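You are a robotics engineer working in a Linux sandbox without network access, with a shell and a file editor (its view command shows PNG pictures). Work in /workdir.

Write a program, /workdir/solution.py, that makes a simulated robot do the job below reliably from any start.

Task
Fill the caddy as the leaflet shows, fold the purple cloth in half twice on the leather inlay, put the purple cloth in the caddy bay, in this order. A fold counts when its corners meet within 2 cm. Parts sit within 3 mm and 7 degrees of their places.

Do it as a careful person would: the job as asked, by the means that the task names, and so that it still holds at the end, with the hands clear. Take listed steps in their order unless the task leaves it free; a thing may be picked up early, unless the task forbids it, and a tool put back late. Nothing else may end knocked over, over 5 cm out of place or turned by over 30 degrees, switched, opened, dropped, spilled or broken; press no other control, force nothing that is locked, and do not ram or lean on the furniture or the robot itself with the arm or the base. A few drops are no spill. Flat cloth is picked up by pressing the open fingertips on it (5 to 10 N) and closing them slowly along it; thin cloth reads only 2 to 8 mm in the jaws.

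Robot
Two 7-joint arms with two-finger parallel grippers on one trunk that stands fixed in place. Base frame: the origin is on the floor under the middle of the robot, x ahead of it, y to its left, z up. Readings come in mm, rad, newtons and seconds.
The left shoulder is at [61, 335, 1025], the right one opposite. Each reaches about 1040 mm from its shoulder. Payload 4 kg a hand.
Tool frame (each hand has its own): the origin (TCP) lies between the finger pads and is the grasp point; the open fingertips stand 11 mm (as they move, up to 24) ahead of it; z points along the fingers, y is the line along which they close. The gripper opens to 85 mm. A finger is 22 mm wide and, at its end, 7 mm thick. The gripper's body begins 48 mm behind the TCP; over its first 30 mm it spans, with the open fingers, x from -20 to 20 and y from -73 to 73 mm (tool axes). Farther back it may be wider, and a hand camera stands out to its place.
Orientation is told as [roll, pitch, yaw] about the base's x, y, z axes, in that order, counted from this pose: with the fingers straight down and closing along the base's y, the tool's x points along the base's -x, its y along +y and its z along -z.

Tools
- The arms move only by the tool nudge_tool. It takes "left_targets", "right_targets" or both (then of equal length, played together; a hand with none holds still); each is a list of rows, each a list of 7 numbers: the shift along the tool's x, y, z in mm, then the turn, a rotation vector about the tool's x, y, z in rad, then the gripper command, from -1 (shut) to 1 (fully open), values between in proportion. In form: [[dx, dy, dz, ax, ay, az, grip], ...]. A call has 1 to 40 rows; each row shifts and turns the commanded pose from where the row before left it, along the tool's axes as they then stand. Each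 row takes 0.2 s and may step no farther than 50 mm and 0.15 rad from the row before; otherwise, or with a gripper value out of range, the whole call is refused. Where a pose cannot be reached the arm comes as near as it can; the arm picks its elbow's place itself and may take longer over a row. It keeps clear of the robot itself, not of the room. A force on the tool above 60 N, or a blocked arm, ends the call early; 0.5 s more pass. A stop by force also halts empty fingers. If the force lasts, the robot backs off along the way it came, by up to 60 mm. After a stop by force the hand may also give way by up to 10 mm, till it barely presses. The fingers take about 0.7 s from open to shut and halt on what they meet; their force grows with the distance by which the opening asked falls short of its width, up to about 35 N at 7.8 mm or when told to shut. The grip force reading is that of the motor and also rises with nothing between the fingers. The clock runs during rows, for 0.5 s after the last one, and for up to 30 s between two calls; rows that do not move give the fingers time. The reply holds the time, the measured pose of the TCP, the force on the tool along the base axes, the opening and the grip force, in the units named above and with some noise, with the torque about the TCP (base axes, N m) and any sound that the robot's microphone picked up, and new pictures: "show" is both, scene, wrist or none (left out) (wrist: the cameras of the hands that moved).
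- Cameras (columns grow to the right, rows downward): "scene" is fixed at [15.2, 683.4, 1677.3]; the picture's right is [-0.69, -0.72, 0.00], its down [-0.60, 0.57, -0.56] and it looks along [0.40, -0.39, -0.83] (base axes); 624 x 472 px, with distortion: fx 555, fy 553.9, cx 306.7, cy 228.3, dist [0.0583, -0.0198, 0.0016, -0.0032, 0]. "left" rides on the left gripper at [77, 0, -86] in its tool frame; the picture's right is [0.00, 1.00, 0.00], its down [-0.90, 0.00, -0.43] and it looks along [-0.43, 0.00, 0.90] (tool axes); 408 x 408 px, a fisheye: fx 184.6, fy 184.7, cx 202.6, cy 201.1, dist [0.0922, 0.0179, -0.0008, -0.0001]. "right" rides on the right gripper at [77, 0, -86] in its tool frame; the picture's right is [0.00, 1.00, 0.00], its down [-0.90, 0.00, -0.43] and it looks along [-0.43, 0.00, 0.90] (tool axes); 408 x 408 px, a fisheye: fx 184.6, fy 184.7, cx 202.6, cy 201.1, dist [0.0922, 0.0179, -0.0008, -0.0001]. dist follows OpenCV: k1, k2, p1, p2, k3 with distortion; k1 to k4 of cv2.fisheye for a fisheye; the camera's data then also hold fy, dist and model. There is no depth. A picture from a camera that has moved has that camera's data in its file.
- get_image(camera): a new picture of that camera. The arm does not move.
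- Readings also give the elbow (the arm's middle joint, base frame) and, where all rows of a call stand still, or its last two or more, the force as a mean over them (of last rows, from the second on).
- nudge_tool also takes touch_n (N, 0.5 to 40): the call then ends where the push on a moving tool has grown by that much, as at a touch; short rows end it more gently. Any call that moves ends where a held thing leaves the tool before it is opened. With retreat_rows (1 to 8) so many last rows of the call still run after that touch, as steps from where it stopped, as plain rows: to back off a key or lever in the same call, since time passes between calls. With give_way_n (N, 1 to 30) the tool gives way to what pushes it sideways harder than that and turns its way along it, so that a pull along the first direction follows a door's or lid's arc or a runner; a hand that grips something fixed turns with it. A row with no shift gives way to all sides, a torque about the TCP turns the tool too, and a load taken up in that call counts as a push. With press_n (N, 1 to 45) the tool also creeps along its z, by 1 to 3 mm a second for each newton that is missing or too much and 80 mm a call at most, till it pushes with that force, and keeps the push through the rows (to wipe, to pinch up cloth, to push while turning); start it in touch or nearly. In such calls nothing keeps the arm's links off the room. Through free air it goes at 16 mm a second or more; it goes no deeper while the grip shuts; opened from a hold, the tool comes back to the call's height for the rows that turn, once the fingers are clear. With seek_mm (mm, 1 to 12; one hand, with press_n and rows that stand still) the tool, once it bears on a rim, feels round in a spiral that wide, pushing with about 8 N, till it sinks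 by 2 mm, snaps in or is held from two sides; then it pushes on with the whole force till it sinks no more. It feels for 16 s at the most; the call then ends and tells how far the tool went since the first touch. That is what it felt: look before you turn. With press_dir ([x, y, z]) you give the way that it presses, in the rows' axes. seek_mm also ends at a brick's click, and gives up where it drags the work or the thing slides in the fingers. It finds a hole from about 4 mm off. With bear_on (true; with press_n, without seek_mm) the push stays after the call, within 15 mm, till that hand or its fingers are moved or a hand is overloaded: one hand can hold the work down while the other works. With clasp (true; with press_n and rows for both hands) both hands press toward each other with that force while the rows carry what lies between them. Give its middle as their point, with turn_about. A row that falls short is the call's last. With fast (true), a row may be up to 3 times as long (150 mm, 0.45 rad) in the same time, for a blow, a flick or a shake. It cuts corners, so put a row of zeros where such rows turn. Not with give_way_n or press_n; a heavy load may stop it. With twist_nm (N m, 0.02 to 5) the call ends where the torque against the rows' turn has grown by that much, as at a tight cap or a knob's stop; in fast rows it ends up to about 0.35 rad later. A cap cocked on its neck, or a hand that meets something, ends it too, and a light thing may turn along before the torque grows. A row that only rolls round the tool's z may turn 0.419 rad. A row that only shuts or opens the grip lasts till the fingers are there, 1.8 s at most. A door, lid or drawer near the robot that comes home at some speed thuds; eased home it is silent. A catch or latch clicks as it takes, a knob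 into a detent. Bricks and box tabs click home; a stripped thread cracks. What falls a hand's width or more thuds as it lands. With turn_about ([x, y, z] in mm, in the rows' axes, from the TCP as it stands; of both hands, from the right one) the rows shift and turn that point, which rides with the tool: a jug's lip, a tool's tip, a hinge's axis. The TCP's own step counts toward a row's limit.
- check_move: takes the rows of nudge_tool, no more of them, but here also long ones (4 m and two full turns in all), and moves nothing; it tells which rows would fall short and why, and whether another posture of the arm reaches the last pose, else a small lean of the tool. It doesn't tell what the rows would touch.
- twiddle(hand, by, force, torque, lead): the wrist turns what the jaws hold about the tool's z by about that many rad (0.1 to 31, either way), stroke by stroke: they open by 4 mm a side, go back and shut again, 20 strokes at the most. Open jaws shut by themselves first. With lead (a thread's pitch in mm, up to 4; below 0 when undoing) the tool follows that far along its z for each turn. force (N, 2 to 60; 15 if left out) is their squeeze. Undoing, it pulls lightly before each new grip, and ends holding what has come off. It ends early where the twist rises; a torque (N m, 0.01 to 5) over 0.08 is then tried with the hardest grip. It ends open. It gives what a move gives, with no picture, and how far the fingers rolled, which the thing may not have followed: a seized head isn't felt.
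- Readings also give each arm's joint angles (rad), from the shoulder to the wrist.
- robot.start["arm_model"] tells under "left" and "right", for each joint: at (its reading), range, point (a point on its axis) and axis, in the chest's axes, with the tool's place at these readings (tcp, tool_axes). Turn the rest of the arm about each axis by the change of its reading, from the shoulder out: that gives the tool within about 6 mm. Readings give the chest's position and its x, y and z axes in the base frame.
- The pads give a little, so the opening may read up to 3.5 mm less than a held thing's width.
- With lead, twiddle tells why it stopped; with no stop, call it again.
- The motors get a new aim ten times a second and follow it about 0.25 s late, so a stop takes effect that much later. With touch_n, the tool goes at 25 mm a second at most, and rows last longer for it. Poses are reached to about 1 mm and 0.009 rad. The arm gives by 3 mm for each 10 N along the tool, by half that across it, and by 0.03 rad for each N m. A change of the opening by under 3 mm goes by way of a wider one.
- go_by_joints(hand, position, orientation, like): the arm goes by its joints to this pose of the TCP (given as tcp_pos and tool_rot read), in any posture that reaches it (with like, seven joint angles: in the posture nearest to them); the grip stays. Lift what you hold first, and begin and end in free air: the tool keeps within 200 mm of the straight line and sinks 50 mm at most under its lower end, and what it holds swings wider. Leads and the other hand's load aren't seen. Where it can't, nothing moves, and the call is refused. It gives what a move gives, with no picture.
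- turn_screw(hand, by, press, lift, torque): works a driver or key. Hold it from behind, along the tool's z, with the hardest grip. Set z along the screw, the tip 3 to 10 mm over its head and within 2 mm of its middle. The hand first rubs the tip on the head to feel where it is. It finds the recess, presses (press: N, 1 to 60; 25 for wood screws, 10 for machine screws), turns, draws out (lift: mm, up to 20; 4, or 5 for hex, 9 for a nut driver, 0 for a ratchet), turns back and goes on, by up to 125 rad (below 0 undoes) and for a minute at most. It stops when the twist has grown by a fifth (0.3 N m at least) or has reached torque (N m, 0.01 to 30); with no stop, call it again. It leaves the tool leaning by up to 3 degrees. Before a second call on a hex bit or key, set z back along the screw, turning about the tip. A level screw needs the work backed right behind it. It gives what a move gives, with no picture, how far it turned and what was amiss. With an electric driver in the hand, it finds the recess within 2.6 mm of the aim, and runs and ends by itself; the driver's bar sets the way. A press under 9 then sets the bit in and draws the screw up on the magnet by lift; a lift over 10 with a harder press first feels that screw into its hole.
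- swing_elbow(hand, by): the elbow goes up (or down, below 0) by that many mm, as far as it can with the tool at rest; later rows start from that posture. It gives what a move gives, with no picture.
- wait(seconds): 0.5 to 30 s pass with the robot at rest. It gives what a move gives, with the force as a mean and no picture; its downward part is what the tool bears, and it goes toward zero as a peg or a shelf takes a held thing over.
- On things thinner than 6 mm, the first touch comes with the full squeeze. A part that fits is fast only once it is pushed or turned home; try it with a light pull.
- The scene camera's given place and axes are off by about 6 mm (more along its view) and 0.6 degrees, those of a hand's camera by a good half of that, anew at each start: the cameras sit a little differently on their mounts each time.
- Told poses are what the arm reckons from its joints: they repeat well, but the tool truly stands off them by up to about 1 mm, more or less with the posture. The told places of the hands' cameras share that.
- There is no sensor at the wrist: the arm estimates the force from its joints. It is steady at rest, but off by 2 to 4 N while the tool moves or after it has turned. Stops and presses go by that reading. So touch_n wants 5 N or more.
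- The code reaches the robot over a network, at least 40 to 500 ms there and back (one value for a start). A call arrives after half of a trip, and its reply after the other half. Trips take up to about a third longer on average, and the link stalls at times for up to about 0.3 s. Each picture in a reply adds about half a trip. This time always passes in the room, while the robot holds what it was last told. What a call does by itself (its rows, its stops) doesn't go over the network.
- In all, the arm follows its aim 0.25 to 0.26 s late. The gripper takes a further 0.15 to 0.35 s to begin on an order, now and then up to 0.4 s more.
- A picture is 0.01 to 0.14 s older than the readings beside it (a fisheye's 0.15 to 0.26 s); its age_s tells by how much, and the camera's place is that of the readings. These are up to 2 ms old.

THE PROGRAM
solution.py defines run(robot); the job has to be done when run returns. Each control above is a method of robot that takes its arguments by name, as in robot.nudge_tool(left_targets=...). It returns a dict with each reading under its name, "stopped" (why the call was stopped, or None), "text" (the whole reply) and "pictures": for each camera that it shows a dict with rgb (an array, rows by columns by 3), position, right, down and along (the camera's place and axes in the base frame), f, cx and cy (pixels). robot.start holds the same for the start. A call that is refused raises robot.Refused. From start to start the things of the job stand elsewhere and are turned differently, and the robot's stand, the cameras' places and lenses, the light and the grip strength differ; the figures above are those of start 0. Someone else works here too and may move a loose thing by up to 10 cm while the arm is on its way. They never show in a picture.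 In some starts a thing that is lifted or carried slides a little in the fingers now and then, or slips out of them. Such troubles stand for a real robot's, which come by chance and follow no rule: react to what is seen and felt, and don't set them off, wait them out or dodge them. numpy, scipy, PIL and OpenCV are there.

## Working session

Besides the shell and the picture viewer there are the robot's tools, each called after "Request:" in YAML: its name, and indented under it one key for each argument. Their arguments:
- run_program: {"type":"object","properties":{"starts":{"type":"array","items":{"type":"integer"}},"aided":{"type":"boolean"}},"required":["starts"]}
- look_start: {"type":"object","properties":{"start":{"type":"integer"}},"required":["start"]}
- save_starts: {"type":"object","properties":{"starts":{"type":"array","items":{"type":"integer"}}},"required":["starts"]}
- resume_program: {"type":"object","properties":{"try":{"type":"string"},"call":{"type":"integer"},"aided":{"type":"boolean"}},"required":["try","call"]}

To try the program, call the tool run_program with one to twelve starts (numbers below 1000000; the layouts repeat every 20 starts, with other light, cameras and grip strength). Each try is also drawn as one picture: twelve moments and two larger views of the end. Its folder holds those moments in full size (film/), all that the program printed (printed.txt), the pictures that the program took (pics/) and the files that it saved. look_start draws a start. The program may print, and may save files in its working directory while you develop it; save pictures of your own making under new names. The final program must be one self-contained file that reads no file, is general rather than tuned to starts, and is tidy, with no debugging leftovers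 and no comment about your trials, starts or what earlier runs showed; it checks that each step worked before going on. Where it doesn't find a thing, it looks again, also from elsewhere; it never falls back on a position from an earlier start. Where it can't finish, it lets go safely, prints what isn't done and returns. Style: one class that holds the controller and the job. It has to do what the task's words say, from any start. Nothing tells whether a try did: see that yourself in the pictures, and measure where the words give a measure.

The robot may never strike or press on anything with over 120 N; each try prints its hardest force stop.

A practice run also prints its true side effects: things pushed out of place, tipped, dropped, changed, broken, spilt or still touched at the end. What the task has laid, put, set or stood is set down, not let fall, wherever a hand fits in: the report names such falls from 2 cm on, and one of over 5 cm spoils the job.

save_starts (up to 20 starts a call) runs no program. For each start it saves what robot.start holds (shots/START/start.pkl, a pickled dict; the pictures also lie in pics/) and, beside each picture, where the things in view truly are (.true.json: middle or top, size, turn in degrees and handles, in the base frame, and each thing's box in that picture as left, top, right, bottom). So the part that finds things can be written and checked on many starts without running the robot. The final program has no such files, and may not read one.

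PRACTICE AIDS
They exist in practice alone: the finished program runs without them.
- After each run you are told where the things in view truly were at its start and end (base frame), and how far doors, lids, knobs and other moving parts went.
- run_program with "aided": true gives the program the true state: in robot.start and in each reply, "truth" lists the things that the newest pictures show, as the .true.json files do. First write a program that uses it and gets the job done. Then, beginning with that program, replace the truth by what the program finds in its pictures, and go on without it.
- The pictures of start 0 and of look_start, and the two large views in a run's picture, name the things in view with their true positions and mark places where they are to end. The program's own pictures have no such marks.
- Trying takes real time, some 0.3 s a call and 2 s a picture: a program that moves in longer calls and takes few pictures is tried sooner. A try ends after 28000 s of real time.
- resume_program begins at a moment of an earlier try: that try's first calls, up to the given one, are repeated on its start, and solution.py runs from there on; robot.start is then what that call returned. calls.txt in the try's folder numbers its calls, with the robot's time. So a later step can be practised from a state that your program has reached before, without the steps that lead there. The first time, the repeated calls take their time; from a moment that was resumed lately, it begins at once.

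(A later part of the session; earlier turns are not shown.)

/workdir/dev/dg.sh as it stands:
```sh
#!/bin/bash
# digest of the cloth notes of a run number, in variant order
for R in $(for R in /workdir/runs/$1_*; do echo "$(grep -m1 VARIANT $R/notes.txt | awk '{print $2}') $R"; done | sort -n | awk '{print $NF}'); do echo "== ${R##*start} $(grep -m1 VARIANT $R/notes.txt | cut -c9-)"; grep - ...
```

Request:
run_program:
  starts: [720,721,722,723,724,725,726,727,728,729,730,735]
  aided: true

```text
start 720: the program ran to its end; ended at 583 s after 259 calls; force stops 0; side effects: none; picture: runs/101_start720/film.png
truly, at the start (base frame, mm): silver dip jar middle [590.0, 197.0, 766.0], turned -43.0 degrees; polish bottle middle [341.0, 130.0, 780.0], turned 1.0 degrees; rinse bottle middle [510.0, 53.0, 781.0], turned 138.0 degrees; rouge stick middle [397.0, 204.0, 770.0], turned 56.0 degrees; swab tube middle [470.0, -26.0, 776.0], turned 62.0 degrees; wax stick middle [513.0, 116.0, 771.0], turned 102.0 degrees; dusting brush middle [567.0, 41.0, 780.0], turned 160.0 degrees; purple cloth middle [504.0, 230.0, 740.0], its own corners [[379.0, 363.0, 741.0], [370.0, 113.0, 741.0], [622.0, 102.0, 741.0], [630.0, 351.0, 742.0]], 100% lying open; leather inlay top [520.0, 280.0, 740.0], turned -90.0 degrees; caddy bay top [458.0, 570.0, 745.0], turned -90.0 degrees; caddy middle [515.0, 570.0, 754.0], turned -90.0 degrees; grey goods tray middle [515.0, 5.0, 745.0], turned -90.0 degrees
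truly, at the end (base frame, mm): silver dip jar middle [639.0, 630.0, 770.0], turned -46.0 degrees; polish bottle middle [641.0, 567.0, 785.0], turned -47.0 degrees; rinse bottle middle [641.0, 509.0, 782.0], turned 142.0 degrees; rouge stick middle [580.0, 637.0, 774.0], turned 47.0 degrees; swab tube middle [581.0, 588.0, 777.0], turned 39.0 degrees; wax stick middle [580.0, 543.0, 775.0], turned 119.0 degrees; dusting brush middle [581.0, 500.0, 781.0], turned -138.0 degrees; purple cloth middle [518.0, 277.0, 756.0], its own corners [[461.0, 343.0, 747.0], [471.0, 326.0, 747.0], [469.0, 335.0, 751.0], [487.0, 343.0, 745.0]], 20% lying open; leather inlay top [520.0, 280.0, 740.0], turned -90.0 degrees; caddy bay top [458.0, 570.0, 745.0], turned -90.0 degrees; grey goods tray middle [516.0, 3.0, 745.0], turned -90.0 degrees; caddy middle [515.0, 570.0, 754.0], turned -90.0 degrees; silver care set leaflet middle [830.0, 221.0, 873.0], turned -91.0 degrees
The caddy is filled and the folded cloth lies in its bay.

start 721: the program ran to its end; ended at 528 s after 243 calls; force stops 0; side effects: none; picture: runs/101_start721/film.png
truly, at the start (base frame, mm): silver dip jar middle [315.0, 94.0, 765.0], turned -146.0 degrees; polish bottle middle [469.0, 126.0, 781.0], turned 57.0 degrees; rinse bottle middle [457.0, -129.0, 777.0], turned 115.0 degrees; rouge stick middle [281.0, -82.0, 773.0], turned -134.0 degrees; swab tube middle [557.0, -22.0, 776.0], turned 141.0 degrees; wax stick middle [341.0, -49.0, 774.0], turned -45.0 degrees; dusting brush middle [375.0, -237.0, 776.0], turned 149.0 degrees; purple cloth middle [422.0, 228.0, 740.0], its own corners [[294.0, 359.0, 741.0], [289.0, 110.0, 740.0], [542.0, 103.0, 741.0], [546.0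, 352.0, 742.0]], 100% lying open; leather inlay top [420.0, 230.0, 740.0], turned -90.0 degrees; caddy bay top [359.0, 520.0, 745.0], turned -90.0 degrees; caddy middle [415.0, 520.0, 754.0], turned -90.0 degrees; grey goods tray middle [415.0, -44.0, 745.0], turned -90.0 degrees; silver care set leaflet middle [764.0, 305.0, 873.0], turned -85.0 degrees
truly, at the end (base frame, mm): silver dip jar middle [540.0, 580.0, 770.0], turned -151.0 degrees; polish bottle middle [541.0, 516.0, 785.0], turned -1.0 degrees; rinse bottle middle [542.0, 458.0, 782.0], turned 119.0 degrees; rouge stick middle [482.0, 586.0, 774.0], turned -134.0 degrees; swab tube middle [482.0, 538.0, 777.0], turned 112.0 degrees; wax stick middle [481.0, 493.0, 775.0], turned -16.0 degrees; dusting brush middle [481.0, 451.0, 781.0], turned 135.0 degrees; purple cloth middle [361.0, 512.0, 756.0], its own corners [[295.0, 580.0, 746.0], [384.0, 443.0, 753.0], [309.0, 578.0, 746.0], [326.0, 590.0, 746.0]], 23% lying open; leather inlay top [420.0, 230.0, 740.0], turned -90.0 degrees; caddy bay top [358.0, 520.0, 745.0], turned -90.0 degrees; caddy middle [415.0, 520.0, 754.0], turned -90.0 degrees
The caddy is filled and the folded cloth lies in its bay.

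start 722: the program ran to its end; ended at 484 s after 242 calls; force stops 0; side effects: none; picture: runs/101_start722/film.png
truly, at the start (base frame, mm): silver dip jar middle [406.0, -4.0, 766.0], turned -179.0 degrees; polish bottle middle [634.0, -130.0, 784.0], turned 123.0 degrees; rinse bottle middle [362.0, -277.0, 777.0], turned 143.0 degrees; rouge stick middle [363.0, -182.0, 773.0], turned -162.0 degrees; swab tube middle [667.0, 5.0, 772.0], turned -151.0 degrees; wax stick middle [500.0, -293.0, 770.0], turned -147.0 degrees; dusting brush middle [396.0, -104.0, 780.0], turned 11.0 degrees; purple cloth middle [503.0, 76.0, 740.0], its own corners [[376.0, 207.0, 741.0], [369.0, -42.0, 741.0], [622.0, -51.0, 741.0], [628.0, 198.0, 742.0]], 100% lying open; leather inlay top [520.0, 130.0, 740.0], turned -90.0 degrees; caddy bay top [458.0, 420.0, 745.0], turned -90.0 degrees; caddy middle [515.0, 420.0, 754.0], turned -90.0 degrees; grey goods tray middle [498.0, -147.0, 745.0], turned -91.0 degrees; silver care set leaflet middle [831.0, 213.0, 873.0], turned -83.0 degrees
truly, at the end (base frame, mm): silver dip jar middle [640.0, 480.0, 770.0], turned 179.0 degrees; polish bottle middle [640.0, 417.0, 785.0], turned 81.0 degrees; rinse bottle middle [641.0, 359.0, 782.0], turned 149.0 degrees; rouge stick middle [581.0, 486.0, 774.0], turned -101.0 degrees; swab tube middle [581.0, 437.0, 777.0], turned 159.0 degrees; wax stick middle [581.0, 394.0, 775.0], turned -70.0 degrees; dusting brush middle [580.0, 351.0, 781.0], turned 1.0 degrees; purple cloth middle [452.0, 410.0, 758.0], its own corners [[390.0, 480.0, 746.0], [408.0, 367.0, 746.0], [399.0, 477.0, 746.0], [402.0, 477.0, 747.0]], 22% lying open; leather inlay top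 [520.0, 130.0, 740.0], turned -90.0 degrees; caddy bay top [458.0, 420.0, 745.0], turned -90.0 degrees; caddy middle [515.0, 420.0, 754.0], turned -90.0 degrees
The caddy is filled and the folded cloth lies in its bay.

start 723: the program ran to its end; ended at 494 s after 252 calls; force stops 0; side effects: none; picture: runs/101_start723/film.png
truly, at the start (base frame, mm): silver dip jar middle [530.0, -230.0, 765.0], turned -24.0 degrees; polish bottle middle [646.0, 100.0, 780.0], turned -132.0 degrees; rinse bottle middle [759.0, 2.0, 777.0], turned 112.0 degrees; rouge stick middle [450.0, -200.0, 769.0], turned 121.0 degrees; swab tube middle [333.0, 19.0, 772.0], turned 111.0 degrees; wax stick middle [527.0, -58.0, 774.0], turned 104.0 degrees; dusting brush middle [646.0, -16.0, 780.0], turned -81.0 degrees; purple cloth middle [522.0, 228.0, 740.0], its own corners [[394.0, 359.0, 741.0], [389.0, 110.0, 741.0], [642.0, 103.0, 740.0], [646.0, 352.0, 742.0]], 100% lying open; leather inlay top [520.0, 230.0, 740.0], turned -90.0 degrees; caddy bay top [459.0, 520.0, 745.0], turned -90.0 degrees; caddy middle [515.0, 520.0, 754.0], turned -90.0 degrees; silver care set leaflet middle [869.0, 289.0, 873.0], turned -104.0 degrees
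truly, at the end (base frame, mm): silver dip jar middle [638.0, 581.0, 770.0], turned -26.0 degrees; polish bottle middle [641.0, 518.0, 785.0], turned 163.0 degrees; rinse bottle middle [640.0, 458.0, 782.0], turned 60.0 degrees; rouge stick middle [581.0, 586.0, 774.0], turned 142.0 degrees; swab tube middle [581.0, 538.0, 777.0], turned 72.0 degrees; wax stick middle [581.0, 493.0, 775.0], turned 131.0 degrees; dusting brush middle [581.0, 451.0, 781.0], turned -23.0 degrees; purple cloth middle [467.0, 517.0, 755.0], its own corners [[397.0, 583.0, 746.0], [459.0, 442.0, 756.0], [407.0, 578.0, 746.0], [421.0, 590.0, 746.0]], 25% lying open; leather inlay top [520.0, 230.0, 740.0], turned -90.0 degrees; caddy bay top [459.0, 520.0, 745.0], turned -90.0 degrees; caddy middle [515.0, 520.0, 754.0], turned -90.0 degrees
The caddy is filled and the folded cloth lies in its bay.

start 724: the program ran to its end; ended at 516 s after 240 calls; force stops 0; side effects: none; picture: runs/101_start724/film.png
truly, at the start (base frame, mm): silver dip jar middle [395.0, 97.0, 765.0], turned 8.0 degrees; polish bottle middle [562.0, -178.0, 780.0], turned -68.0 degrees; rinse bottle middle [558.0, 100.0, 778.0], turned 171.0 degrees; rouge stick middle [392.0, 12.0, 773.0], turned -128.0 degrees; swab tube middle [639.0, 164.0, 773.0], turned -56.0 degrees; wax stick middle [427.0, -41.0, 774.0], turned -136.0 degrees; dusting brush middle [484.0, 7.0, 780.0], turned -77.0 degrees; purple cloth middle [546.0, 206.0, 740.0], its own corners [[385.0, 292.0, 741.0], [456.0, 53.0, 741.0], [698.0, 123.0, 741.0], [627.0, 361.0, 742.0]], 100% lying open; leather inlay top [520.0, 230.0, 740.0], turned -90.0 degrees; caddy bay top [458.0, 520.0, 745.0], turned -90.0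 degrees; caddy middle [515.0, 520.0, 754.0], turned -90.0 degrees; grey goods tray middle [492.0, -39.0, 745.0], turned -90.0 degrees
truly, at the end (base frame, mm): silver dip jar middle [640.0, 580.0, 770.0], turned 5.0 degrees; polish bottle middle [641.0, 518.0, 785.0], turned -125.0 degrees; rinse bottle middle [641.0, 458.0, 782.0], turned 178.0 degrees; rouge stick middle [581.0, 586.0, 774.0], turned -119.0 degrees; swab tube middle [581.0, 538.0, 777.0], turned -108.0 degrees; wax stick middle [581.0, 494.0, 775.0], turned -134.0 degrees; dusting brush middle [580.0, 451.0, 781.0], turned 4.0 degrees; purple cloth middle [468.0, 523.0, 754.0], its own corners [[394.0, 582.0, 746.0], [454.0, 464.0, 746.0], [419.0, 590.0, 746.0], [408.0, 589.0, 746.0]], 25% lying open; leather inlay top [520.0, 230.0, 740.0], turned -90.0 degrees; caddy bay top [458.0, 520.0, 745.0], turned -90.0 degrees; caddy middle [515.0, 520.0, 754.0], turned -90.0 degrees
The caddy is filled and the folded cloth lies in its bay.

start 725: the program ran to its end; ended at 518 s after 248 calls; force stops 0; side effects: none; picture: runs/101_start725/film.png
truly, at the start (base frame, mm): silver dip jar middle [776.0, -57.0, 765.0], turned -7.0 degrees; polish bottle middle [453.0, -70.0, 784.0], turned -68.0 degrees; rinse bottle middle [548.0, -197.0, 777.0], turned -88.0 degrees; rouge stick middle [370.0, -169.0, 769.0], turned -134.0 degrees; swab tube middle [388.0, -38.0, 772.0], turned -109.0 degrees; wax stick middle [645.0, -82.0, 774.0], turned 52.0 degrees; dusting brush middle [716.0, 122.0, 776.0], turned -76.0 degrees; purple cloth middle [580.0, 127.0, 740.0], its own corners [[445.0, 251.0, 741.0], [454.0, 1.0, 741.0], [706.0, 8.0, 741.0], [697.0, 257.0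, 742.0]], 100% lying open; leather inlay top [570.0, 180.0, 740.0], turned -90.0 degrees; caddy bay top [508.0, 470.0, 745.0], turned -90.0 degrees; grey goods tray middle [565.0, -95.0, 745.0], turned -90.0 degrees; caddy middle [565.0, 470.0, 754.0], turned -90.0 degrees
truly, at the end (base frame, mm): silver dip jar middle [689.0, 530.0, 770.0], turned 51.0 degrees; polish bottle middle [691.0, 467.0, 785.0], turned -118.0 degrees; rinse bottle middle [691.0, 409.0, 782.0], turned -110.0 degrees; rouge stick middle [632.0, 537.0, 774.0], turned -116.0 degrees; swab tube middle [631.0, 489.0, 777.0], turned -152.0 degrees; wax stick middle [631.0, 443.0, 775.0], turned 57.0 degrees; dusting brush middle [630.0, 401.0, 781.0], turned -6.0 degrees; purple cloth middle [506.0, 463.0, 752.0], its own corners [[450.0, 528.0, 759.0], [492.0, 421.0, 746.0], [432.0, 529.0, 747.0], [456.0, 529.0, 747.0]], 26% lying open; leather inlay top [570.0, 180.0, 740.0], turned -90.0 degrees; caddy bay top [508.0, 470.0, 745.0], turned -90.0 degrees; caddy middle [565.0, 470.0, 754.0], turned -90.0 degrees
The caddy is filled and the folded cloth lies in its bay.

start 726: the program ran to its end; ended at 561 s after 261 calls; force stops 0; side effects: none; picture: runs/101_start726/film.png
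truly, at the start (base frame, mm): silver dip jar middle [429.0, 116.0, 765.0], turned -97.0 degrees; polish bottle middle [512.0, -31.0, 784.0], turned -177.0 degrees; rinse bottle middle [608.0, -1.0, 781.0], turned 150.0 degrees; rouge stick middle [414.0, 27.0, 773.0], turned -170.0 degrees; swab tube middle [375.0, -144.0, 772.0], turned -132.0 degrees; wax stick middle [362.0, -48.0, 774.0], turned 126.0 degrees; dusting brush middle [469.0, 27.0, 780.0], turned 104.0 degrees; purple cloth middle [472.0, 252.0, 740.0], its own corners [[353.0, 390.0, 741.0], [333.0, 142.0, 741.0], [584.0, 118.0, 741.0], [604.0, 367.0, 742.0]], 100% lying open; leather inlay top [470.0, 280.0, 740.0], turned -90.0 degrees; caddy bay top [408.0, 570.0, 745.0], turned -90.0 degrees; caddy middle [465.0, 570.0, 754.0], turned -90.0 degrees
truly, at the end (base frame, mm): polish bottle middle [591.0, 567.0, 785.0], turned 141.0 degrees; rinse bottle middle [590.0, 508.0, 782.0], turned 155.0 degrees; rouge stick middle [530.0, 636.0, 774.0], turned 180.0 degrees; swab tube middle [531.0, 589.0, 777.0], turned -148.0 degrees; wax stick middle [530.0, 543.0, 775.0], turned 156.0 degrees; dusting brush middle [530.0, 502.0, 781.0], turned 177.0 degrees; purple cloth middle [472.0, 282.0, 749.0], its own corners [[406.0, 341.0, 741.0], [436.0, 344.0, 743.0], [433.0, 345.0, 743.0], [427.0, 346.0, 741.0]], 25% lying open; leather inlay top [470.0, 280.0, 740.0], turned -90.0 degrees; caddy bay top [408.0, 570.0, 745.0], turned -90.0 degrees; grey goods tray middle [465.0, 4.0, 745.0], turned -90.0 degrees; caddy middle [465.0, 570.0, 754.0], turned -90.0 degrees; silver care set leaflet middle [803.0, 250.0, 873.0], turned -89.0 degrees
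The caddy is filled and the folded cloth lies in its bay.

start 727: the program ran to its end; ended at 681 s after 287 calls; force stops 0; side effects: none; picture: runs/101_start727/film.png
truly, at the start (base frame, mm): silver dip jar middle [546.0, 80.0, 765.0], turned 39.0 degrees; polish bottle middle [414.0, -145.0, 780.0], turned 62.0 degrees; rinse bottle middle [444.0, -1.0, 781.0], turned -11.0 degrees; rouge stick middle [530.0, -163.0, 769.0], turned -5.0 degrees; swab tube middle [344.0, 130.0, 772.0], turned -26.0 degrees; wax stick middle [320.0, -91.0, 770.0], turned -119.0 degrees; dusting brush middle [717.0, 20.0, 776.0], turned 35.0 degrees; purple cloth middle [583.0, 235.0, 740.0], its own corners [[432.0, 338.0, 741.0], [476.0, 93.0, 741.0], [725.0, 135.0, 741.0], [681.0, 380.0, 742.0]], 100% lying open; leather inlay top [520.0, 230.0, 740.0], turned -90.0 degrees; caddy bay top [459.0, 520.0, 745.0], turned -90.0 degrees; caddy middle [515.0, 520.0, 754.0], turned -90.0 degrees; grey goods tray middle [515.0, -45.0, 745.0], turned -90.0 degrees; silver care set leaflet middle [862.0, 253.0, 873.0], turned -91.0 degrees
truly, at the end (base frame, mm): silver dip jar middle [639.0, 580.0, 770.0], turned 45.0 degrees; polish bottle middle [414.0, -145.0, 780.0], turned 62.0 degrees; rinse bottle middle [416.0, -34.0, 760.0], turned -38.0 degrees; rouge stick middle [530.0, -163.0, 769.0], turned -5.0 degrees; swab tube middle [344.0, 130.0, 772.0], turned -26.0 degrees; wax stick middle [320.0, -91.0, 770.0], turned -119.0 degrees; dusting brush middle [717.0, 20.0, 776.0], turned 35.0 degrees; purple cloth middle [583.0, 235.0, 740.0], its own corners [[432.0, 338.0, 741.0], [476.0, 93.0, 741.0], [725.0, 135.0, 741.0], [681.0,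 380.0, 742.0]], 100% lying open; leather inlay top [520.0, 230.0, 740.0], turned -90.0 degrees; caddy bay top [459.0, 520.0, 745.0], turned -90.0 degrees; caddy middle [515.0, 520.0, 754.0], turned -90.0 degrees
Looking again: the rinse bottle is not in the fingers.
Looking again: there is no room for the hand at the rinse bottle.
Looking again: there is no room for the hand at the rinse bottle.
Looking again: there is no room for the hand at the rinse bottle.
Looking again: there is no room for the hand at the rinse bottle.
Looking again: there is no room for the hand at the rinse bottle.
Looking again: there is no room for the hand at the rinse bottle.
Looking again: there is no room for the hand at the rinse bottle.
Stopped: not all parts went in. Not done: fill the caddy; find the cloth; fold the cloth once; fold it again; put it in the bay.

start 728: the program ran to its end; ended at 559 s after 262 calls; force stops 0; side effects: none; picture: runs/101_start728/film.png
truly, at the start (base frame, mm): silver dip jar middle [445.0, -189.0, 765.0], turned 156.0 degrees; polish bottle middle [399.0, 60.0, 780.0], turned 91.0 degrees; rinse bottle middle [267.0, 188.0, 777.0], turned -26.0 degrees; rouge stick middle [385.0, -64.0, 773.0], turned 25.0 degrees; swab tube middle [504.0, 141.0, 773.0], turned 110.0 degrees; wax stick middle [447.0, -73.0, 774.0], turned -45.0 degrees; dusting brush middle [490.0, -64.0, 780.0], turned 142.0 degrees; purple cloth middle [422.0, 228.0, 740.0], its own corners [[294.0, 359.0, 741.0], [289.0, 110.0, 741.0], [542.0, 103.0, 741.0], [546.0, 352.0, 742.0]], 100% lying open; leather inlay top [420.0, 230.0, 740.0], turned -90.0 degrees; caddy bay top [359.0, 520.0, 745.0], turned -90.0 degrees; grey goods tray middle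 [415.0, -45.0, 745.0], turned -90.0 degrees; caddy middle [415.0, 520.0, 754.0], turned -90.0 degrees
truly, at the end (base frame, mm): silver dip jar middle [539.0, 580.0, 770.0], turned 163.0 degrees; polish bottle middle [540.0, 517.0, 785.0], turned 46.0 degrees; rinse bottle middle [542.0, 458.0, 782.0], turned -22.0 degrees; rouge stick middle [480.0, 587.0, 774.0], turned 32.0 degrees; swab tube middle [482.0, 537.0, 777.0], turned 69.0 degrees; wax stick middle [481.0, 493.0, 775.0], turned -51.0 degrees; dusting brush middle [480.0, 450.0, 781.0], turned 124.0 degrees; purple cloth middle [356.0, 526.0, 758.0], its own corners [[301.0, 611.0, 746.0], [368.0, 448.0, 746.0], [345.0, 597.0, 746.0], [331.0, 610.0, 746.0]], 24% lying open; leather inlay top [420.0, 230.0, 740.0], turned -90.0 degrees; caddy bay top [359.0, 520.0, 745.0], turned -90.0 degrees; caddy middle [415.0, 520.0, 754.0], turned -90.0 degrees
The caddy is filled and the folded cloth lies in its bay.

start 729: the program ran to its end; ended at 548 s after 265 calls; force stops 0; side effects: none; picture: runs/101_start729/film.png
truly, at the start (base frame, mm): silver dip jar middle [430.0, 55.0, 766.0], turned -124.0 degrees; polish bottle middle [585.0, 36.0, 780.0], turned -55.0 degrees; rinse bottle middle [410.0, -277.0, 777.0], turned 171.0 degrees; rouge stick middle [334.0, -119.0, 773.0], turned -28.0 degrees; swab tube middle [242.0, -19.0, 772.0], turned -53.0 degrees; wax stick middle [475.0, -51.0, 774.0], turned 131.0 degrees; dusting brush middle [242.0, -161.0, 776.0], turned -127.0 degrees; purple cloth middle [394.0, 142.0, 740.0], its own corners [[275.0, 281.0, 741.0], [255.0, 32.0, 741.0], [506.0, 10.0, 741.0], [526.0, 258.0, 742.0]], 100% lying open; leather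 inlay top [420.0, 180.0, 740.0], turned -90.0 degrees; caddy bay top [359.0, 470.0, 745.0], turned -90.0 degrees; grey goods tray middle [415.0, -95.0, 745.0], turned -90.0 degrees; caddy middle [415.0, 470.0, 754.0], turned -90.0 degrees; silver care set leaflet middle [738.0, 163.0, 873.0], turned -87.0 degrees
truly, at the end (base frame, mm): silver dip jar middle [539.0, 530.0, 770.0], turned -125.0 degrees; polish bottle middle [541.0, 467.0, 785.0], turned -130.0 degrees; rinse bottle middle [541.0, 408.0, 782.0], turned 151.0 degrees; rouge stick middle [481.0, 536.0, 774.0], turned -18.0 degrees; swab tube middle [482.0, 487.0, 777.0], turned -75.0 degrees; wax stick middle [481.0, 443.0, 775.0], turned 173.0 degrees; dusting brush middle [480.0, 401.0, 781.0], turned -14.0 degrees; purple cloth middle [420.0, 180.0, 748.0], its own corners [[371.0, 248.0, 741.0], [348.0, 227.0, 743.0], [394.0, 252.0, 741.0], [398.0, 248.0, 744.0]], 26% lying open; leather inlay top [420.0, 180.0, 740.0], turned -90.0 degrees; caddy bay top [359.0, 470.0, 745.0], turned -90.0 degrees; grey goods tray middle [415.0, -95.0, 745.0], turned -90.0 degrees; caddy middle [415.0, 470.0, 754.0], turned -90.0 degrees; silver care set leaflet middle [738.0, 163.0, 873.0], turned -87.0 degrees
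The caddy is filled and the folded cloth lies in its bay.

start 730: the program ran to its end; ended at 499 s after 255 calls; force stops 0; side effects: none; picture: runs/101_start730/film.png
truly, at the start (base frame, mm): silver dip jar middle [321.0, -196.0, 765.0], turned 103.0 degrees; polish bottle middle [481.0, 4.0, 781.0], turned -25.0 degrees; rinse bottle middle [420.0, -127.0, 781.0], turned -12.0 degrees; rouge stick middle [607.0, 28.0, 770.0], turned 55.0 degrees; swab tube middle [591.0, -105.0, 776.0], turned 128.0 degrees; wax stick middle [678.0, -4.0, 770.0], turned 111.0 degrees; dusting brush middle [503.0, -149.0, 780.0], turned 77.0 degrees; purple cloth middle [580.0, 118.0, 740.0], its own corners [[426.0, 217.0, 741.0], [477.0, -27.0, 741.0], [725.0, 22.0, 741.0], [674.0, 266.0, 742.0]], 100% lying open; leather inlay top [520.0, 130.0, 740.0], turned -90.0 degrees; caddy bay top [458.0, 420.0, 745.0], turned -90.0 degrees; grey goods tray middle [515.0, -145.0, 745.0], turned -90.0 degrees; caddy middle [515.0, 420.0, 754.0], turned -90.0 degrees; silver care set leaflet middle [855.0, 158.0, 873.0], turned -88.0 degrees
truly, at the end (base frame, mm): silver dip jar middle [639.0, 481.0, 770.0], turned 105.0 degrees; polish bottle middle [641.0, 417.0, 785.0], turned -68.0 degrees; rinse bottle middle [641.0, 358.0, 782.0], turned -18.0 degrees; rouge stick middle [580.0, 486.0, 774.0], turned 56.0 degrees; swab tube middle [581.0, 438.0, 777.0], turned 73.0 degrees; wax stick middle [581.0, 393.0, 775.0], turned 101.0 degrees; dusting brush middle [580.0, 351.0, 781.0], turned 156.0 degrees; purple cloth middle [523.0, 129.0, 747.0], its own corners [[462.0, 192.0, 741.0], [510.0, 187.0, 741.0], [475.0, 181.0, 741.0], [473.0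, 192.0, 741.0]], 26% lying open; leather inlay top [520.0, 130.0, 740.0], turned -90.0 degrees; caddy bay top [458.0, 420.0, 745.0], turned -90.0 degrees; grey goods tray middle [515.0, -145.0, 745.0], turned -90.0 degrees; caddy middle [515.0, 420.0, 754.0], turned -90.0 degrees; silver care set leaflet middle [855.0, 158.0, 873.0], turned -88.0 degrees
The caddy is filled and the folded cloth lies in its bay.

start 735: the program ran to its end; ended at 630 s after 297 calls; force stops 0; side effects: none; picture: runs/101_start735/film.png
truly, at the start (base frame, mm): silver dip jar middle [502.0, 5.0, 769.0], turned 61.0 degrees; polish bottle middle [650.0, 26.0, 784.0], turned 7.0 degrees; rinse bottle middle [617.0, 127.0, 777.0], turned -65.0 degrees; rouge stick middle [482.0, -117.0, 769.0], turned -63.0 degrees; swab tube middle [736.0, 159.0, 772.0], turned -126.0 degrees; wax stick middle [383.0, -112.0, 770.0], turned -124.0 degrees; dusting brush middle [826.0, -25.0, 776.0], turned -106.0 degrees; purple cloth middle [571.0, 279.0, 740.0], its own corners [[443.0, 409.0, 741.0], [439.0, 160.0, 741.0], [692.0, 153.0, 741.0], [696.0, 402.0, 742.0]], 100% lying open; leather inlay top [570.0, 280.0, 740.0], turned -90.0 degrees; caddy bay top [508.0, 570.0, 745.0], turned -90.0 degrees; caddy middle [565.0, 570.0, 754.0], turned -90.0 degrees; grey goods tray middle [565.0, 5.0, 745.0], turned -90.0 degrees
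truly, at the end (base frame, mm): silver dip jar middle [688.0, 630.0, 770.0], turned 70.0 degrees; polish bottle middle [691.0, 568.0, 785.0], turned 85.0 degrees; rinse bottle middle [691.0, 508.0, 782.0], turned -60.0 degrees; rouge stick middle [631.0, 637.0, 774.0], turned -56.0 degrees; swab tube middle [631.0, 588.0, 777.0], turned -178.0 degrees; wax stick middle [631.0, 544.0, 775.0], turned -96.0 degrees; dusting brush middle [630.0, 501.0, 781.0], turned 71.0 degrees; purple cloth middle [508.0, 563.0, 754.0], its own corners [[445.0, 633.0, 746.0], [502.0, 482.0, 753.0], [445.0, 620.0, 746.0], [466.0, 638.0, 746.0]], 25% lying open; leather inlay top [570.0, 280.0, 740.0], turned -90.0 degrees; caddy bay top [508.0, 570.0, 745.0], turned -90.0 degrees; caddy middle [565.0, 570.0, 754.0], turned -90.0 degrees
Looking again: the left hand did not get there: stopped in row 15 (left hand): the held thing left the tool; the commanded pose is now the measured one.
Stopped: the cloth does not lie folded in half. Not done: put it in the bay.
```

```bash
cd /workdir; ./dev/dg.sh 101 'TROUBLE|Error|^cloth|flaps.*False|cdown|CYC|  rub|tip_r|has_moved' | awk '/^CYC/{c=1} /^==/{c=0} {print}' | cut -c1-150
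```

```text
== 724 0 (0,'T'),[(15,0,80,9,'S'),(-15,0,80,9,'T')]
cloth 200 size [129 257] strip L [10 -2 -1] R [4 0 0]
cloth 225 size [132 129] SPREAD 14 al [-3 -1 5 -1] ac [1 -8 0 6] z [2 4 1 2]
 rub 231 w [3.1]
 cdown 235 w 2.8 al [-65 -81 29 -66] ac [24 16 -47 26] z [15 16 -12 10]
cloth 239 size [132 130] SPREAD 133 al [-34 -28 95 -34] ac [-8 -22 27 3] z [6 6 6 6]
== 725 0 (0,'T'),[(15,0,80,9,'S'),(-15,0,80,9,'T')]
cloth 205 size [130 259] strip L [9 -3 -1] R [15 -2 0]
cloth 230 size [133 136] SPREAD 13 al [1 1 5 -8] ac [7 0 -4 -3] z [2 4 1 1]
 rub 239 w [3.2]
 cdown 243 w 3.2 al [-71 -36 25 -91] ac [-8 10 -48 -5] z [7 55 -9 -3]
cloth 247 size [136 133] SPREAD 124 al [-27 -26 80 -26] ac [-2 -8 37 -26] z [7 19 6 7]
== 727 0 (0,'T'),[(15,0,80,9,'S'),(-15,0,80,9,'T')]
 TROUBLE in grasp 59 the rinse bottle is not in the fingers
 TROUBLE in grasp 82 there is no room for the hand at the rinse bottle
 TROUBLE in grasp 105 there is no room for the hand at the rinse bottle
 TROUBLE in grasp 140 there is no room for the hand at the rinse bottle
 TROUBLE in grasp 175 there is no room for the hand at the rinse bottle
 TROUBLE in grasp 210 there is no room for the hand at the rinse bottle
 TROUBLE in grasp 245 there is no room for the hand at the rinse bottle
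 TROUBLE in grasp 280 there is no room for the hand at the rinse bottle
== 723 1 (0,'S'),[(-15,0,80,9,'T'),(15,0,80,9,'S')]
cloth 209 size [129 257] strip L [10 -2 -1] R [5 -1 0]
cloth 234 size [132 129] SPREAD 14 al [-2 -1 4 0] ac [1 -8 0 7] z [2 4 1 2]
 rub 243 w [3.1]
 cdown 247 w 3.1 al [-63 -79 47 -74] ac [27 22 -52 14] z [20 18 0 20]
cloth 251 size [128 154] strip L [25 -1 0] R [-9 145 -10]
== 729 1 (0,'S'),[(-15,0,80,9,'T'),(15,0,80,9,'S')]
cloth 201 size [128 255] strip L [9 -2 -1] R [6 -2 0]
cloth 225 size [132 132] SPREAD 16 al [-1 -4 7 -3] ac [6 2 -7 -2] z [3 4 1 2]
 rub 233 w [3.2]
 cdown 237 w 3.2 al [-70 -75 -75 -81] ac [14 15 14 19] z [16 15 -8 17]
cloth 241 size [126 136] SPREAD 28 al [-1 3 7 -8] ac [13 -3 -14 5] z [9 6 6 7]
cloth 255 size [125 133] SPREAD 28 al [-1 0 8 -7] ac [12 -1 -14 4] z [14 7 8 2]
CYC (-15, 0, 80, 9, 'T') w 4.3 z [30 33 30 20] spread 28>28 d al [0 -3 1 1] ac [-1 2 0 -1] top 23 #255
cloth 265 size [131 138] SPREAD 54 al [-3 -5 14 -7] ac [21 -6 -31 17] z [4 1 3 1]
CYC (15, 0, 80, 9, 'S') w 3.2 z [9 20 -6 7] spread 28>54 d al [-2 -5 7 0] ac [9 -5 -17 13] top 35 #265
== 730 1 (0,'S'),[(-15,0,80,9,'T'),(15,0,80,9,'S')]
cloth 202 size [130 257] strip L [9 -2 -1] R [5 -1 0]
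cloth 227 size [137 133] SPREAD 20 al [-2 -2 3 1] ac [-2 -10 3 9] z [1 2 1 1]
 rub 233 w [3.5]
 cdown 237 w 3.5 al [-62 -78 -69 -61] ac [24 17 12 16] z [23 22 -5 25]
cloth 241 size [133 126] SPREAD 22 al [-2 -1 3 0] ac [7 -11 -1 5] z [6 19 5 6]
cloth 255 size [130 124] SPREAD 48 al [-3 -2 -2 7] ac [-7 -18 30 -4] z [1 1 1 1]
CYC (-15, 0, 80, 9, 'T') w 4.0 z [16 16 -39 17] spread 22>48 d al [-2 -1 -5 7] ac [-14 -7 31 -9] top 25 #255
== 720 2 (15,'T'),[(0,0,80,9,'S'),(0,0,66,9,'T')]
cloth 197 size [128 258] strip L [10 -2 -1] R [4 -1 0]
cloth 220 size [132 127] SPREAD 16 al [-3 -2 6 -1] ac [2 -8 -1 8] z [3 4 1 2]
 rub 227 w [3.1]
 cdown 231 w 3.1 al [-84 -82 -85 -85] ac [7 -20 -22 -2] z [-10 -9 -10 -10]
cloth 235 size [127 131] SPREAD 29 al [-7 3 3 0] ac [10 -17 -1 7] z [6 6 6 7]
cloth 246 size [133 127] SPREAD 27 al [-4 -4 8 1] ac [15 -12 -2 -1] z [7 7 6 11]
CYC (0, 0, 80, 9, 'S') w 4.9 z [19 29 8 28] spread 29>27 d al [2 -8 5 1] ac [5 5 -1 -9] top 42 #246
cloth 259 size [135 128] SPREAD 26 al [-7 -6 11 2] ac [15 -11 -1 -3] z [5 7 7 11]
CYC (0, 0, 66, 9, 'T') w 5.9 z [2 5 -1 2] spread 27>26 d al [-2 -2 3 1] ac [0 1 1 -2] top 40 #259
== 721 2 (15,'T'),[(0,0,80,9,'S'),(0,0,66,9,'T')]
cloth 201 size [129 258] strip L [11 -1 -1] R [4 0 -1]
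cloth 226 size [134 130] SPREAD 16 al [-3 -1 4 0] ac [1 -9 0 7] z [2 4 1 2]
 rub 234 w [3.6]
 cdown 238 w 3.2 al [-73 -85 55 -90] ac [33 26 -36 7] z [-3 -7 -1 -5]
cloth 242 size [124 141] strip L [32 -4 0] R [-9 154 -7]
== 735 2 (15,'T'),[(0,0,80,9,'S'),(0,0,66,9,'T')]
cloth 254 size [129 258] strip L [9 -2 -1] R [4 0 0]
cloth 279 size [132 131] SPREAD 13 al [-5 -3 6 2] ac [2 -7 0 5] z [2 4 1 1]
 rub 288 w [3.8]
 cdown 292 w 3.1 al [-69 -83 30 -81] ac [36 29 -59 19] z [-7 -4 13 1]
cloth 296 size [127 155] strip L [22 1 0] R [-27 147 -7]
== 722 3 (-15,'S'),[(0,0,66,9,'S'),(0,0,80,9,'T')]
cloth 199 size [130 258] strip L [10 -2 -1] R [4 0 -1]
cloth 224 size [132 128] SPREAD 10 al [0 -2 3 -1] ac [4 -3 -5 4] z [2 4 1 2]
 rub 233 w [3.5]
 cdown 237 w 3.2 al [-51 -64 -2 -58] ac [18 16 -53 15] z [24 21 -9 16]
cloth 241 size [126 133] SPREAD 114 al [-27 -29 83 -27] ac [0 -12 14 -3] z [7 6 6 6]
== 726 3 (-15,'S'),[(0,0,66,9,'S'),(0,0,80,9,'T')]
cloth 194 size [129 259] strip L [9 -4 -1] R [5 -2 0]
cloth 219 size [131 129] SPREAD 15 al [-2 -2 5 -1] ac [1 -7 -1 8] z [2 4 1 2]
 rub 228 w [4.0]
 cdown 232 w 4.0 al [-64 -71 -63 -64] ac [2 -4 -1 4] z [21 25 8 12]
cloth 236 size [131 129] SPREAD 15 al [-1 -2 4 0] ac [2 -7 -1 7] z [7 10 8 6]
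cloth 248 size [131 128] SPREAD 16 al [-1 -1 3 0] ac [1 -9 0 7] z [1 1 1 1]
CYC (0, 0, 66, 9, 'S') w 3.6 z [30 32 22 29] spread 15>16 d al [0 2 -1 0] ac [0 -2 1 1] top 27 #248
cloth 261 size [130 132] SPREAD 30 al [-2 2 0 -1] ac [2 -20 10 8] z [1 1 3 3]
CYC (0, 0, 80, 9, 'T') w 4.0 z [29 31 21 28] spread 16>30 d al [0 3 -2 0] ac [0 -11 10 0] top 33 #261
== 728 3 (-15,'S'),[(0,0,66,9,'S'),(0,0,80,9,'T')]
cloth 202 size [130 257] strip L [10 -2 -1] R [3 0 -1]
cloth 228 size [128 131] SPREAD 24 al [-2 -3 6 0] ac [-2 -10 -3 14] z [1 3 1 2]
 rub 237 w [3.6]
 cdown 241 w 3.6 al [-56 -69 70 -56] ac [12 8 -60 7] z [16 14 -5 11]
cloth 247 size [120 171] strip L [21 -11 4] R [29 142 4]
 rub 253 w [6.9]
 cdown 257 w 4.8 al [-58 -81 47 -61] ac [47 45 -42 35] z [-10 -10 -10 -11]
cloth 261 size [151 125] strip L [27 -13 0] R [41 145 0]
```

```bash
cd /workdir && grep -v "^      " runs/101_start727/notes.txt | cut -c1-210 | head -16; cat src/e_parts.py
```

```text
VARIANT 0 (0,'T'),[(15,0,80,9,'S'),(-15,0,80,9,'T')]
   joints right 4 [-1.154, 0.134, -0.651, 1.712, 0.005, 1.169, 0.517]
   joints left 7 [-0.511, 0.052, -0.539, 1.787, 0.042, 1.138, -0.038]
   find_holes 21 [513.8 519.9 767.5   0.2]
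survey 21 [519. 229. 740.   0.] [769. 256. 740.  -2.] [514.9 519.8 767.5  -0. ] [-0.1  0.   1.2  2.5  0.2  1.5 -0.4]
scan 33 dus 1.17 e1 wax 0.98 e1 rin 0.95 e0 swa 0.95 e0 pol 0.95 e1 rou 0.81 e1 sil 0.79 e0
silver 42 t89 score 0.60 8.0 err [ -0.7  -0.2 -96.4] pose [-12.7  -0.1] hold [ 0.   0.  46.5] w 47.6 q [-0.1  0.1  1.1 -0.3]
   TROUBLE in grasp 59 the rinse bottle is not in the fingers
   joints left 65 [-0.614, 0.065, -0.644, 1.78, 0.049, 1.141, -0.042]
scan 77 dus 1.06 e0 pol 0.95 e1 wax 0.92 e1 swa 0.90 e0 rou 0.77 e1 rin 0.58L e1
   TROUBLE in grasp 82 there is no room for the hand at the rinse bottle
   joints left 88 [-0.559, 0.051, -0.579, 1.789, 0.038, 1.136, -0.035]
scan 100 dus 1.03 e1 wax 1.00 e0 pol 0.99 e1 swa 0.95 e1 rou 0.76 e1 rin 0.58L e1
   TROUBLE in grasp 105 there is no room for the hand at the rinse bottle
   joints left 111 [-0.621, 0.061, -0.644, 1.782, 0.038, 1.138, -0.03]
scan 136 swa 1.03 e1 dus 0.98 e1 wax 0.94 e1 pol 0.90 e1 rou 0.70 e0 rin 0.50L e1

    # ------------------------------------------------------------ finding things

    def survey(self):
        """Finds the inlay, the leaflet and the caddy from high up, and calibrates the camera on the caddy."""
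        self.move({hand: [raised(self.aim[hand], HOME[hand][2] - self.aim[hand][2])] for hand in HANDS})
        for hand in reversed(HANDS):
            self.ease_arm(hand, HOME[hand])
        view, views = self.look([450, 170, 1060, -10, 25, 0]), []
        self.cast = np.median(view.tone[view.clear > 0, :2], 0) - ROOM_HUE
        for stations in (((450, 170), (420, -90), (450, 430)), ((380, 480), (560, 400), (580, 150), (520, -60))):
            views += [self.look([x, y, 1060, self.bearing('left', [x, y, 0]) / 2, 25, 0]) for x, y in stations]
            found = [find_inlay(views), find_leaflet(views),
                     find_caddy(views, PARTS, WORK_MIDDLE, WORK_HALF, np.arange(0, 360, 3.0))]
            if min(score for _, score in found) > 0.35:
                break
        else:
            raise Trouble('the inlay, the leaflet or the caddy is not in sight')
        self.inlay, self.leaflet, self.caddy = (spot for spot, _ in found)
        self.leaflet_points = leaflet_points(self.leaflet)
        holes = placed(self.caddy, [96, 0, 0])
        views += [self.look(camera_over(holes + [0, aside, 0], CLEAR_Z, [heading, tilt, 0]))
                  for aside, heading, tilt in ((-30, -70, 0), (0, 0, 10), (30, 70, 0))]
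        self.find_holes(views[-2])
        for _ in range(2):
            self.caddy, self.mount, _ = fit_caddy(views[-3:] + views[:3:2], self.caddy, PARTS, self.mount)
        for view in views:
            view.remount(self.mount)
        self.inlay, self.leaflet = find_inlay(views)[0], find_leaflet(views[:-3])[0]
        self.leaflet_points = leaflet_points(self.leaflet)

    def find_holes(self, view):
        """Finds the caddy anew, near where it was, and fits it to its free holes."""
        for back in (0, 60, 120):
            if back:
                view = self.look(camera_over(placed(self.caddy, [90 - back, 0, 0]), CLEAR_Z + back, [0, 15, 0]))
            spot, score = find_caddy([view], self.waiting, self.caddy, 130, self.caddy[3] + np.arange(-45, 46, 2.0))
            if score > 0.25:
                self.caddy = spot
                if self.waiting:
                    self.caddy = fit_caddy([view], spot, self.waiting)[0]
                return
        raise Trouble('the caddy is not in sight')

    def hole(self, part):
        return placed(self.caddy, [*part.hole[:2], 0])

    def on_table(self, points):
        """Which points lie where a loose part may be: on the table or in the bay, and not under the leaflet."""
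        on_leaflet, on_caddy = ((points - spot[:3]) @ yawed(spot[3]) for spot in (self.leaflet, self.caddy))
        return ((points[..., 0] > self.inlay[0] - INLAY_SIDE / 2 - 35)
                & ((on_leaflet[..., 0] < -5) | (abs(on_leaflet[..., 1]) > LEAFLET_WIDTH / 2))
                & ((abs(on_caddy[..., :2]) > CADDY_SIZE / 2 + 6).any(-1)
                   | (abs(on_caddy[..., :2] - BAY_MIDDLE) < BAY_SIZE / 2 - 7).all(-1)))

    def search(self, views, parts, grid):
        """Notes where the parts are, standing or else lying, so that no two share a place."""
        for part in parts:
            self.seen.pop(part, None)
        for lying in (False, True):
            missing = [part for part in parts if part not in self.seen or self.seen[part].score < 0.4]
            allowed = self.on_table(grid)
            for other in set(self.seen) - set(missing):
                allowed &= norm((grid - middle_of(other, self.seen[other]))[..., :2]) > other.width / 2 + 5
            found = [(part, self.seen.pop(part)) for part in missing if part in self.seen]
            found += [(part, sighting) for part in missing for sighting in sightings(views, part, grid, allowed, lying)]
            for part, sighting in sorted(found, key=lambda pair: -pair[1].score):
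                taken = any(norm((middle_of(other, there) - middle_of(part, sighting))[:2]) < 22
                            for other, there in self.seen.items())
                if sighting.score > 0.17 and part not in self.seen and not taken:
                    self.seen[part] = sighting

    def scan(self, thorough=False):
        """Looks over the table for all the waiting parts, and once more from elsewhere if one is missing."""
        grid = level_grid(WORK_MIDDLE + 2 * UP, WORK_HALF, 4.0)
        views, (x, y) = [], self.inlay[:2]
        rounds = ([(-140, -30), (-140, -200), (-140, -370), (70, -370), (70, -200), (70, -30)],
                  [(40, 150), (-40, 300), (-140, 150), (-40, -110), (-40, -450), (170, -300)])
        for stations in rounds:
            for ahead, aside in stations:
                point = np.array([max(x + ahead, 300), y + aside, CLEAR_Z + 50])
                poses = poses_at(point, [self.bearing('left', point) * 0.6], range(0, 60, 10))
                costs = self.awkwardness('left', poses, FULL_OPENING, self.leaflet_points, 50)
                best = (costs + abs(poses[:, 4] - 20 * (ahead > 0)) / 100).argmin()
                if costs[best] < 10:
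                    views.append(self.look(poses[best]))
            self.search(views, self.waiting, grid)
            if sum(seen.score > 0.35 for seen in self.seen.values()) == len(self.waiting) and not thorough:
                break

    def obstacles(self, but):
        """Points on the leaflet and on all the parts but one."""
        loose = [hull_points(part, seen.foot, seen.axis) for part, seen in self.seen.items() if part != but]
        stowed = [hull_points(part, self.hole(part) - HOLE_DEPTH * UP) for part in PARTS if part not in self.waiting]
        return np.vstack([self.leaflet_points, *loose, *stowed])

    def station(self, point, side):
        """An easy pose from which the camera sees a point from its left (1) or its right (-1)."""
        bearing = self.bearing('left', point)
        choices = np.array(list(product((120, 90, 60, 35), (0, -40, 40, -80, 80), range(-20, 60, 10))))
        poses = np.array([camera_over(point + 85 * toward(bearing + side * around), CLEAR_Z, [bearing + turn, tilt, 0])
                          for around, turn, tilt in choices])
        axes = tool_axes(poses)
        sight = (unit(point - poses[:, :3] - axes @ CAMERA_PLACE) * (axes @ CAMERA_TURN[:, 2])).sum(1)
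        costs = self.awkwardness('left', poses, FULL_OPENING, self.leaflet_points, 40)
        costs += np.maximum(0, np.degrees(np.arccos(sight)) - 45) / 4
        return poses[(costs + abs(choices - [120, 0, 0]) @ [1 / 60, 1 / 110, 1 / 150]).argmin()]

    def locate(self, part):
        """Looks at a part closely from two sides; gives those views."""
        for _ in range(3):
            if part not in self.seen:
                break
            middle = middle_of(part, self.seen[part])
            views = [self.look(self.station(middle, side)) for side in (1, -1)]
            self.seen[part] = fit_part(views, part, *self.seen[part][:2], 10.0)
            if self.seen[part].score < 0.22:
                self.search(views, [part], level_grid(np.r_[middle[:2], TABLE_Z + 2], 130, 4.0))
            if part in self.seen and norm(middle_of(part, self.seen[part]) - middle) < 20:
                return views
        raise Trouble(f'the {part.name} is not where it was')

    # ------------------------------------------------------------ filling the caddy

    def best_hold(self, part, poses, opening, extra=0.0):
        """The easiest of the poses at which the fingers may come down round a part or leave it."""
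        obstacles = self.obstacles(part)
        costs = np.max([self.awkwardness('left', raised(poses, up), opening, obstacles) for up in (0, 30, 70)], 0)
        best = (costs + extra).argmin()
        if costs[best] >= 10:
            raise Trouble(f'there is no room for the hand at the {part.name}')
        return poses[best]

    def check_hold(self, part):
        if abs(self.width('left') - part.width + 1) > 3.5:
            raise Trouble(f'the {part.name} is not in the fingers')

    def grasp_pose(self, part, opening):
        seen = self.seen[part]
        if seen.axis[2] < 0.5:
            return self.best_hold(part, self.lying_grasps(part, seen), opening)
        turns, tilts = np.arange(-120, 121, 15), np.arange(-20, 70, 10)
        poses, later = (poses_at(point + part.grip_at * UP, self.bearing('left', point) + turns, tilts)
                        for point in (seen.foot, self.hole(part) + 50 * UP))
        poses[:, 2] += abs(poses[:, 4]) / 12
        at_hole = self.awkwardness('left', later, part.width, self.obstacles(part)).reshape(len(turns), -1).min(0)
        by_tilt = np.maximum(tilts / 40, -tilts / 15) + np.minimum(at_hole, 3)
        ahead = self.bearing('left', seen.foot) / 2
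        return self.best_hold(part, poses, opening, np.tile(by_tilt, len(turns)) + abs(poses[:, 3] - ahead) / 200)

    def grasp(self, part):
        """Takes a part and lifts it, after a last look from right above it."""
        opening = min(part.width + 24, FULL_OPENING)
        for leeway in (3.5, 8):
            views = self.locate(part)
            seen, goal = self.seen[part], self.grasp_pose(part, opening)
            self.travel('left', np.r_[raised(goal, CLEAR_Z - 15 - goal[2]), opening])
            views.append(self.look())
            check = fit_part(views[-1:], part, seen.foot, seen.axis)
            if check.score > 0.4 / leeway and norm((check.foot - seen.foot)[:2]) < leeway:
                break
        else:
            raise Trouble(f'the {part.name} has moved')
        self.seen[part] = fit_part(views, part, seen.foot, seen.axis, 3.0)
        goal[:2] += (middle_of(part, self.seen[part]) - middle_of(part, seen))[:2]
        if self.feel('left', goal, 6) and self.pose('left')[2] > goal[2] + 4:
            raise Trouble(f'the fingers met something at the {part.name}')
        self.settle({'left': goal})
        self.set_jaws(['left'], 0, rest=4)
        self.check_hold(part)
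        seen, offset = self.seen[part], self.pose('left')[:3] - self.seen[part].foot
        turn = 90 * np.sign(seen.axis @ toward(goal[3])) * (seen.axis[2] < 0.5)
        forward = toward(goal[3]) if turn == 0 else -np.sign(turn) * UP
        self.held = Hold(part, goal[4] + turn, offset @ forward, offset @ seen.axis)
        self.go('left', raised(goal, self.carry_height() - goal[2]), step=25)
        self.check_hold(part)

    def lying_grasps(self, part, seen):
        """Grasps from which a quarter turn of the wrist stands a lying part up."""
        point, poses = seen.foot + seen.axis * (part.height - 18), []
        for turn, tilts in ((0, (-25, -15)), (180, (55, 65))):
            for tilt in tilts:
                angles = [self.facing('left', point, azimuth(seen.axis) + turn), tilt, 0]
                lowest = tips_at(np.r_[point[:2], seen.foot[2] - part.width / 2 + 3], angles, part.width)
                poses.append(lowest if lowest[2] > point[2] else np.r_[point, angles])
        return np.array(poses)

    def carry_height(self):
        return max(CLEAR_Z - 15, TABLE_Z + 95 + self.held.up)

    def holding_at(self, foot, headings):
        """The poses that hold the part upright with its foot at a point."""
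        poses = poses_at(foot + self.held.up * UP, headings, [self.held.tilt])
        poses[:, :3] += self.held.ahead * toward(poses[:, 3])
        return poses

    def release(self):
        """Opens the fingers a little and draws them up and off the part."""
        part, self.held = self.held.part, None
        self.set_jaws(['left'], part.width + 9)
        pose = self.aim['left']
        self.go('left', raised(pose, 40), np.r_[raised(pose, CLEAR_Z - pose[2]), FULL_OPENING], step=25)

    def set_down(self):
        """Stands the held part on a free place of the inlay."""
        part = self.held.part
        feet = placed(self.inlay, level_grid(np.zeros(3), 150, 60).reshape(-1, 3))
        feet = feet[norm((feet[:, None] - self.obstacles(part))[..., :2]).min(1) > 60]
        turns = np.arange(-120, 121, 20)
        poses = np.vstack([self.holding_at(foot, self.bearing('left', foot) + turns) for foot in feet])
        away = norm((poses - self.aim['left'])[:, :2]) / 1500 + abs(poses[:, 3] - self.aim['left'][3]) / 400
        goal = self.best_hold(part, poses, FULL_OPENING, away + norm((poses[:, :3] - self.inlay[:3])[:, :2]) / 400)
        self.travel('left', raised(goal, self.carry_height() - goal[2]), step=30)
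        self.go('left', raised(goal, 15), step=20)
        self.feel('left', raised(goal, -15), 6)
        self.seen[part] = Sighting(np.r_[goal[:2], TABLE_Z], UP, 1.0, 0.0)
        self.release()

    def insert(self):
        """Sinks the held part into its hole; tells whether it went in."""
        part = self.held.part
        headings = self.bearing('left', self.hole(part)) + np.arange(-105, 106, 15)
        poses = self.holding_at(self.hole(part) - HOLE_DEPTH * UP, headings)
        angles = self.best_hold(part, poses, part.width + 9, abs(headings - self.aim['left'][3]) / 300)[3:]
        for _ in range(3):
            behind = self.hole(part) - (77 + angles[1] / 2) * toward(angles[0])
            self.travel('left', np.r_[behind[:2], self.carry_height(), angles], step=30)
            view = self.look()
            self.check_hold(part)
            spot, _, share = fit_caddy([view], self.caddy, [part])
            if share > 0.6 and norm(spot[:2] - self.caddy[:2]) < 3:
                break
            self.find_holes(view)
        else:
            raise Trouble(f'the hole of the {part.name} is not clear')
        self.caddy = spot
        rim = self.holding_at(self.hole(part), angles[:1])[0]
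        self.go('left', raised(rim, self.carry_height() - rim[2]), raised(rim, 10), step=20)
        self.settle({'left': raised(rim, 10)})
        self.feel('left', raised(rim, -HOLE_DEPTH - 8))
        if self.pose('left')[2] > rim[2] - 15:
            down = [float(x) for x in -UP @ tool_axes(rim)]
            self.move({'left': [self.aim['left']]}, rest=2, press_n=10, seek_mm=6, press_dir=down)
        self.check_hold(part)
        if self.pose('left')[2] > rim[2] - 12:
            self.go('left', raised(rim, self.carry_height() - rim[2]), step=20)
            return False
        self.release()
        return True

    def check_caddy(self):
        """Puts each part whose hole shows empty back among the waiting ones."""
        view = self.look(camera_over(placed(self.caddy, [20, 0, 0]), CLEAR_Z + 30, [0, 15, 0]))
        self.waiting = [part for part in PARTS if fit_caddy([view], self.caddy, [part])[2] > 0.85]
        if self.waiting:
            raise Trouble(f'the {self.waiting[0].name} is not in its hole')

    def stow(self, part):
        """One go at bringing a part into its hole. A part that lies or is held askew is stood up for the next go."""
        self.grasp(part)
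        if not -22 < self.held.tilt < 45 or not self.insert():
            self.set_down()
            return
        self.waiting.remove(part)
        del self.seen[part]

    def recover(self):
        """Frees the left hand after trouble: what it still holds is set down."""
        if self.held and self.width('left') > self.held.part.width - 5:
            self.set_down()
        self.held, pose = None, self.aim['left']
        self.set_jaws(['left'], min(FULL_OPENING, self.width('left') + 12))
        self.move({'left': [raised(pose, max(0, CLEAR_Z - pose[2]))]}, step=25)
        self.set_jaws(['left'], FULL_OPENING)
        self.ease_arm('left', HOME['left'])

    def fill_caddy(self):
        troubles = 0
        for _ in range(4 * len(PARTS)):
            try:
                if not self.waiting:
                    return self.check_caddy()
                if not self.seen:
                    self.scan(thorough=troubles > 2)
                self.stow(self.waiting[0])
            except Trouble as trouble:
                troubles += 1
                print(f'Looking again: {trouble}.')
                self.recover()
                self.seen.clear()
                if troubles == 8:
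                    break
        raise Trouble('not all parts went in')
```

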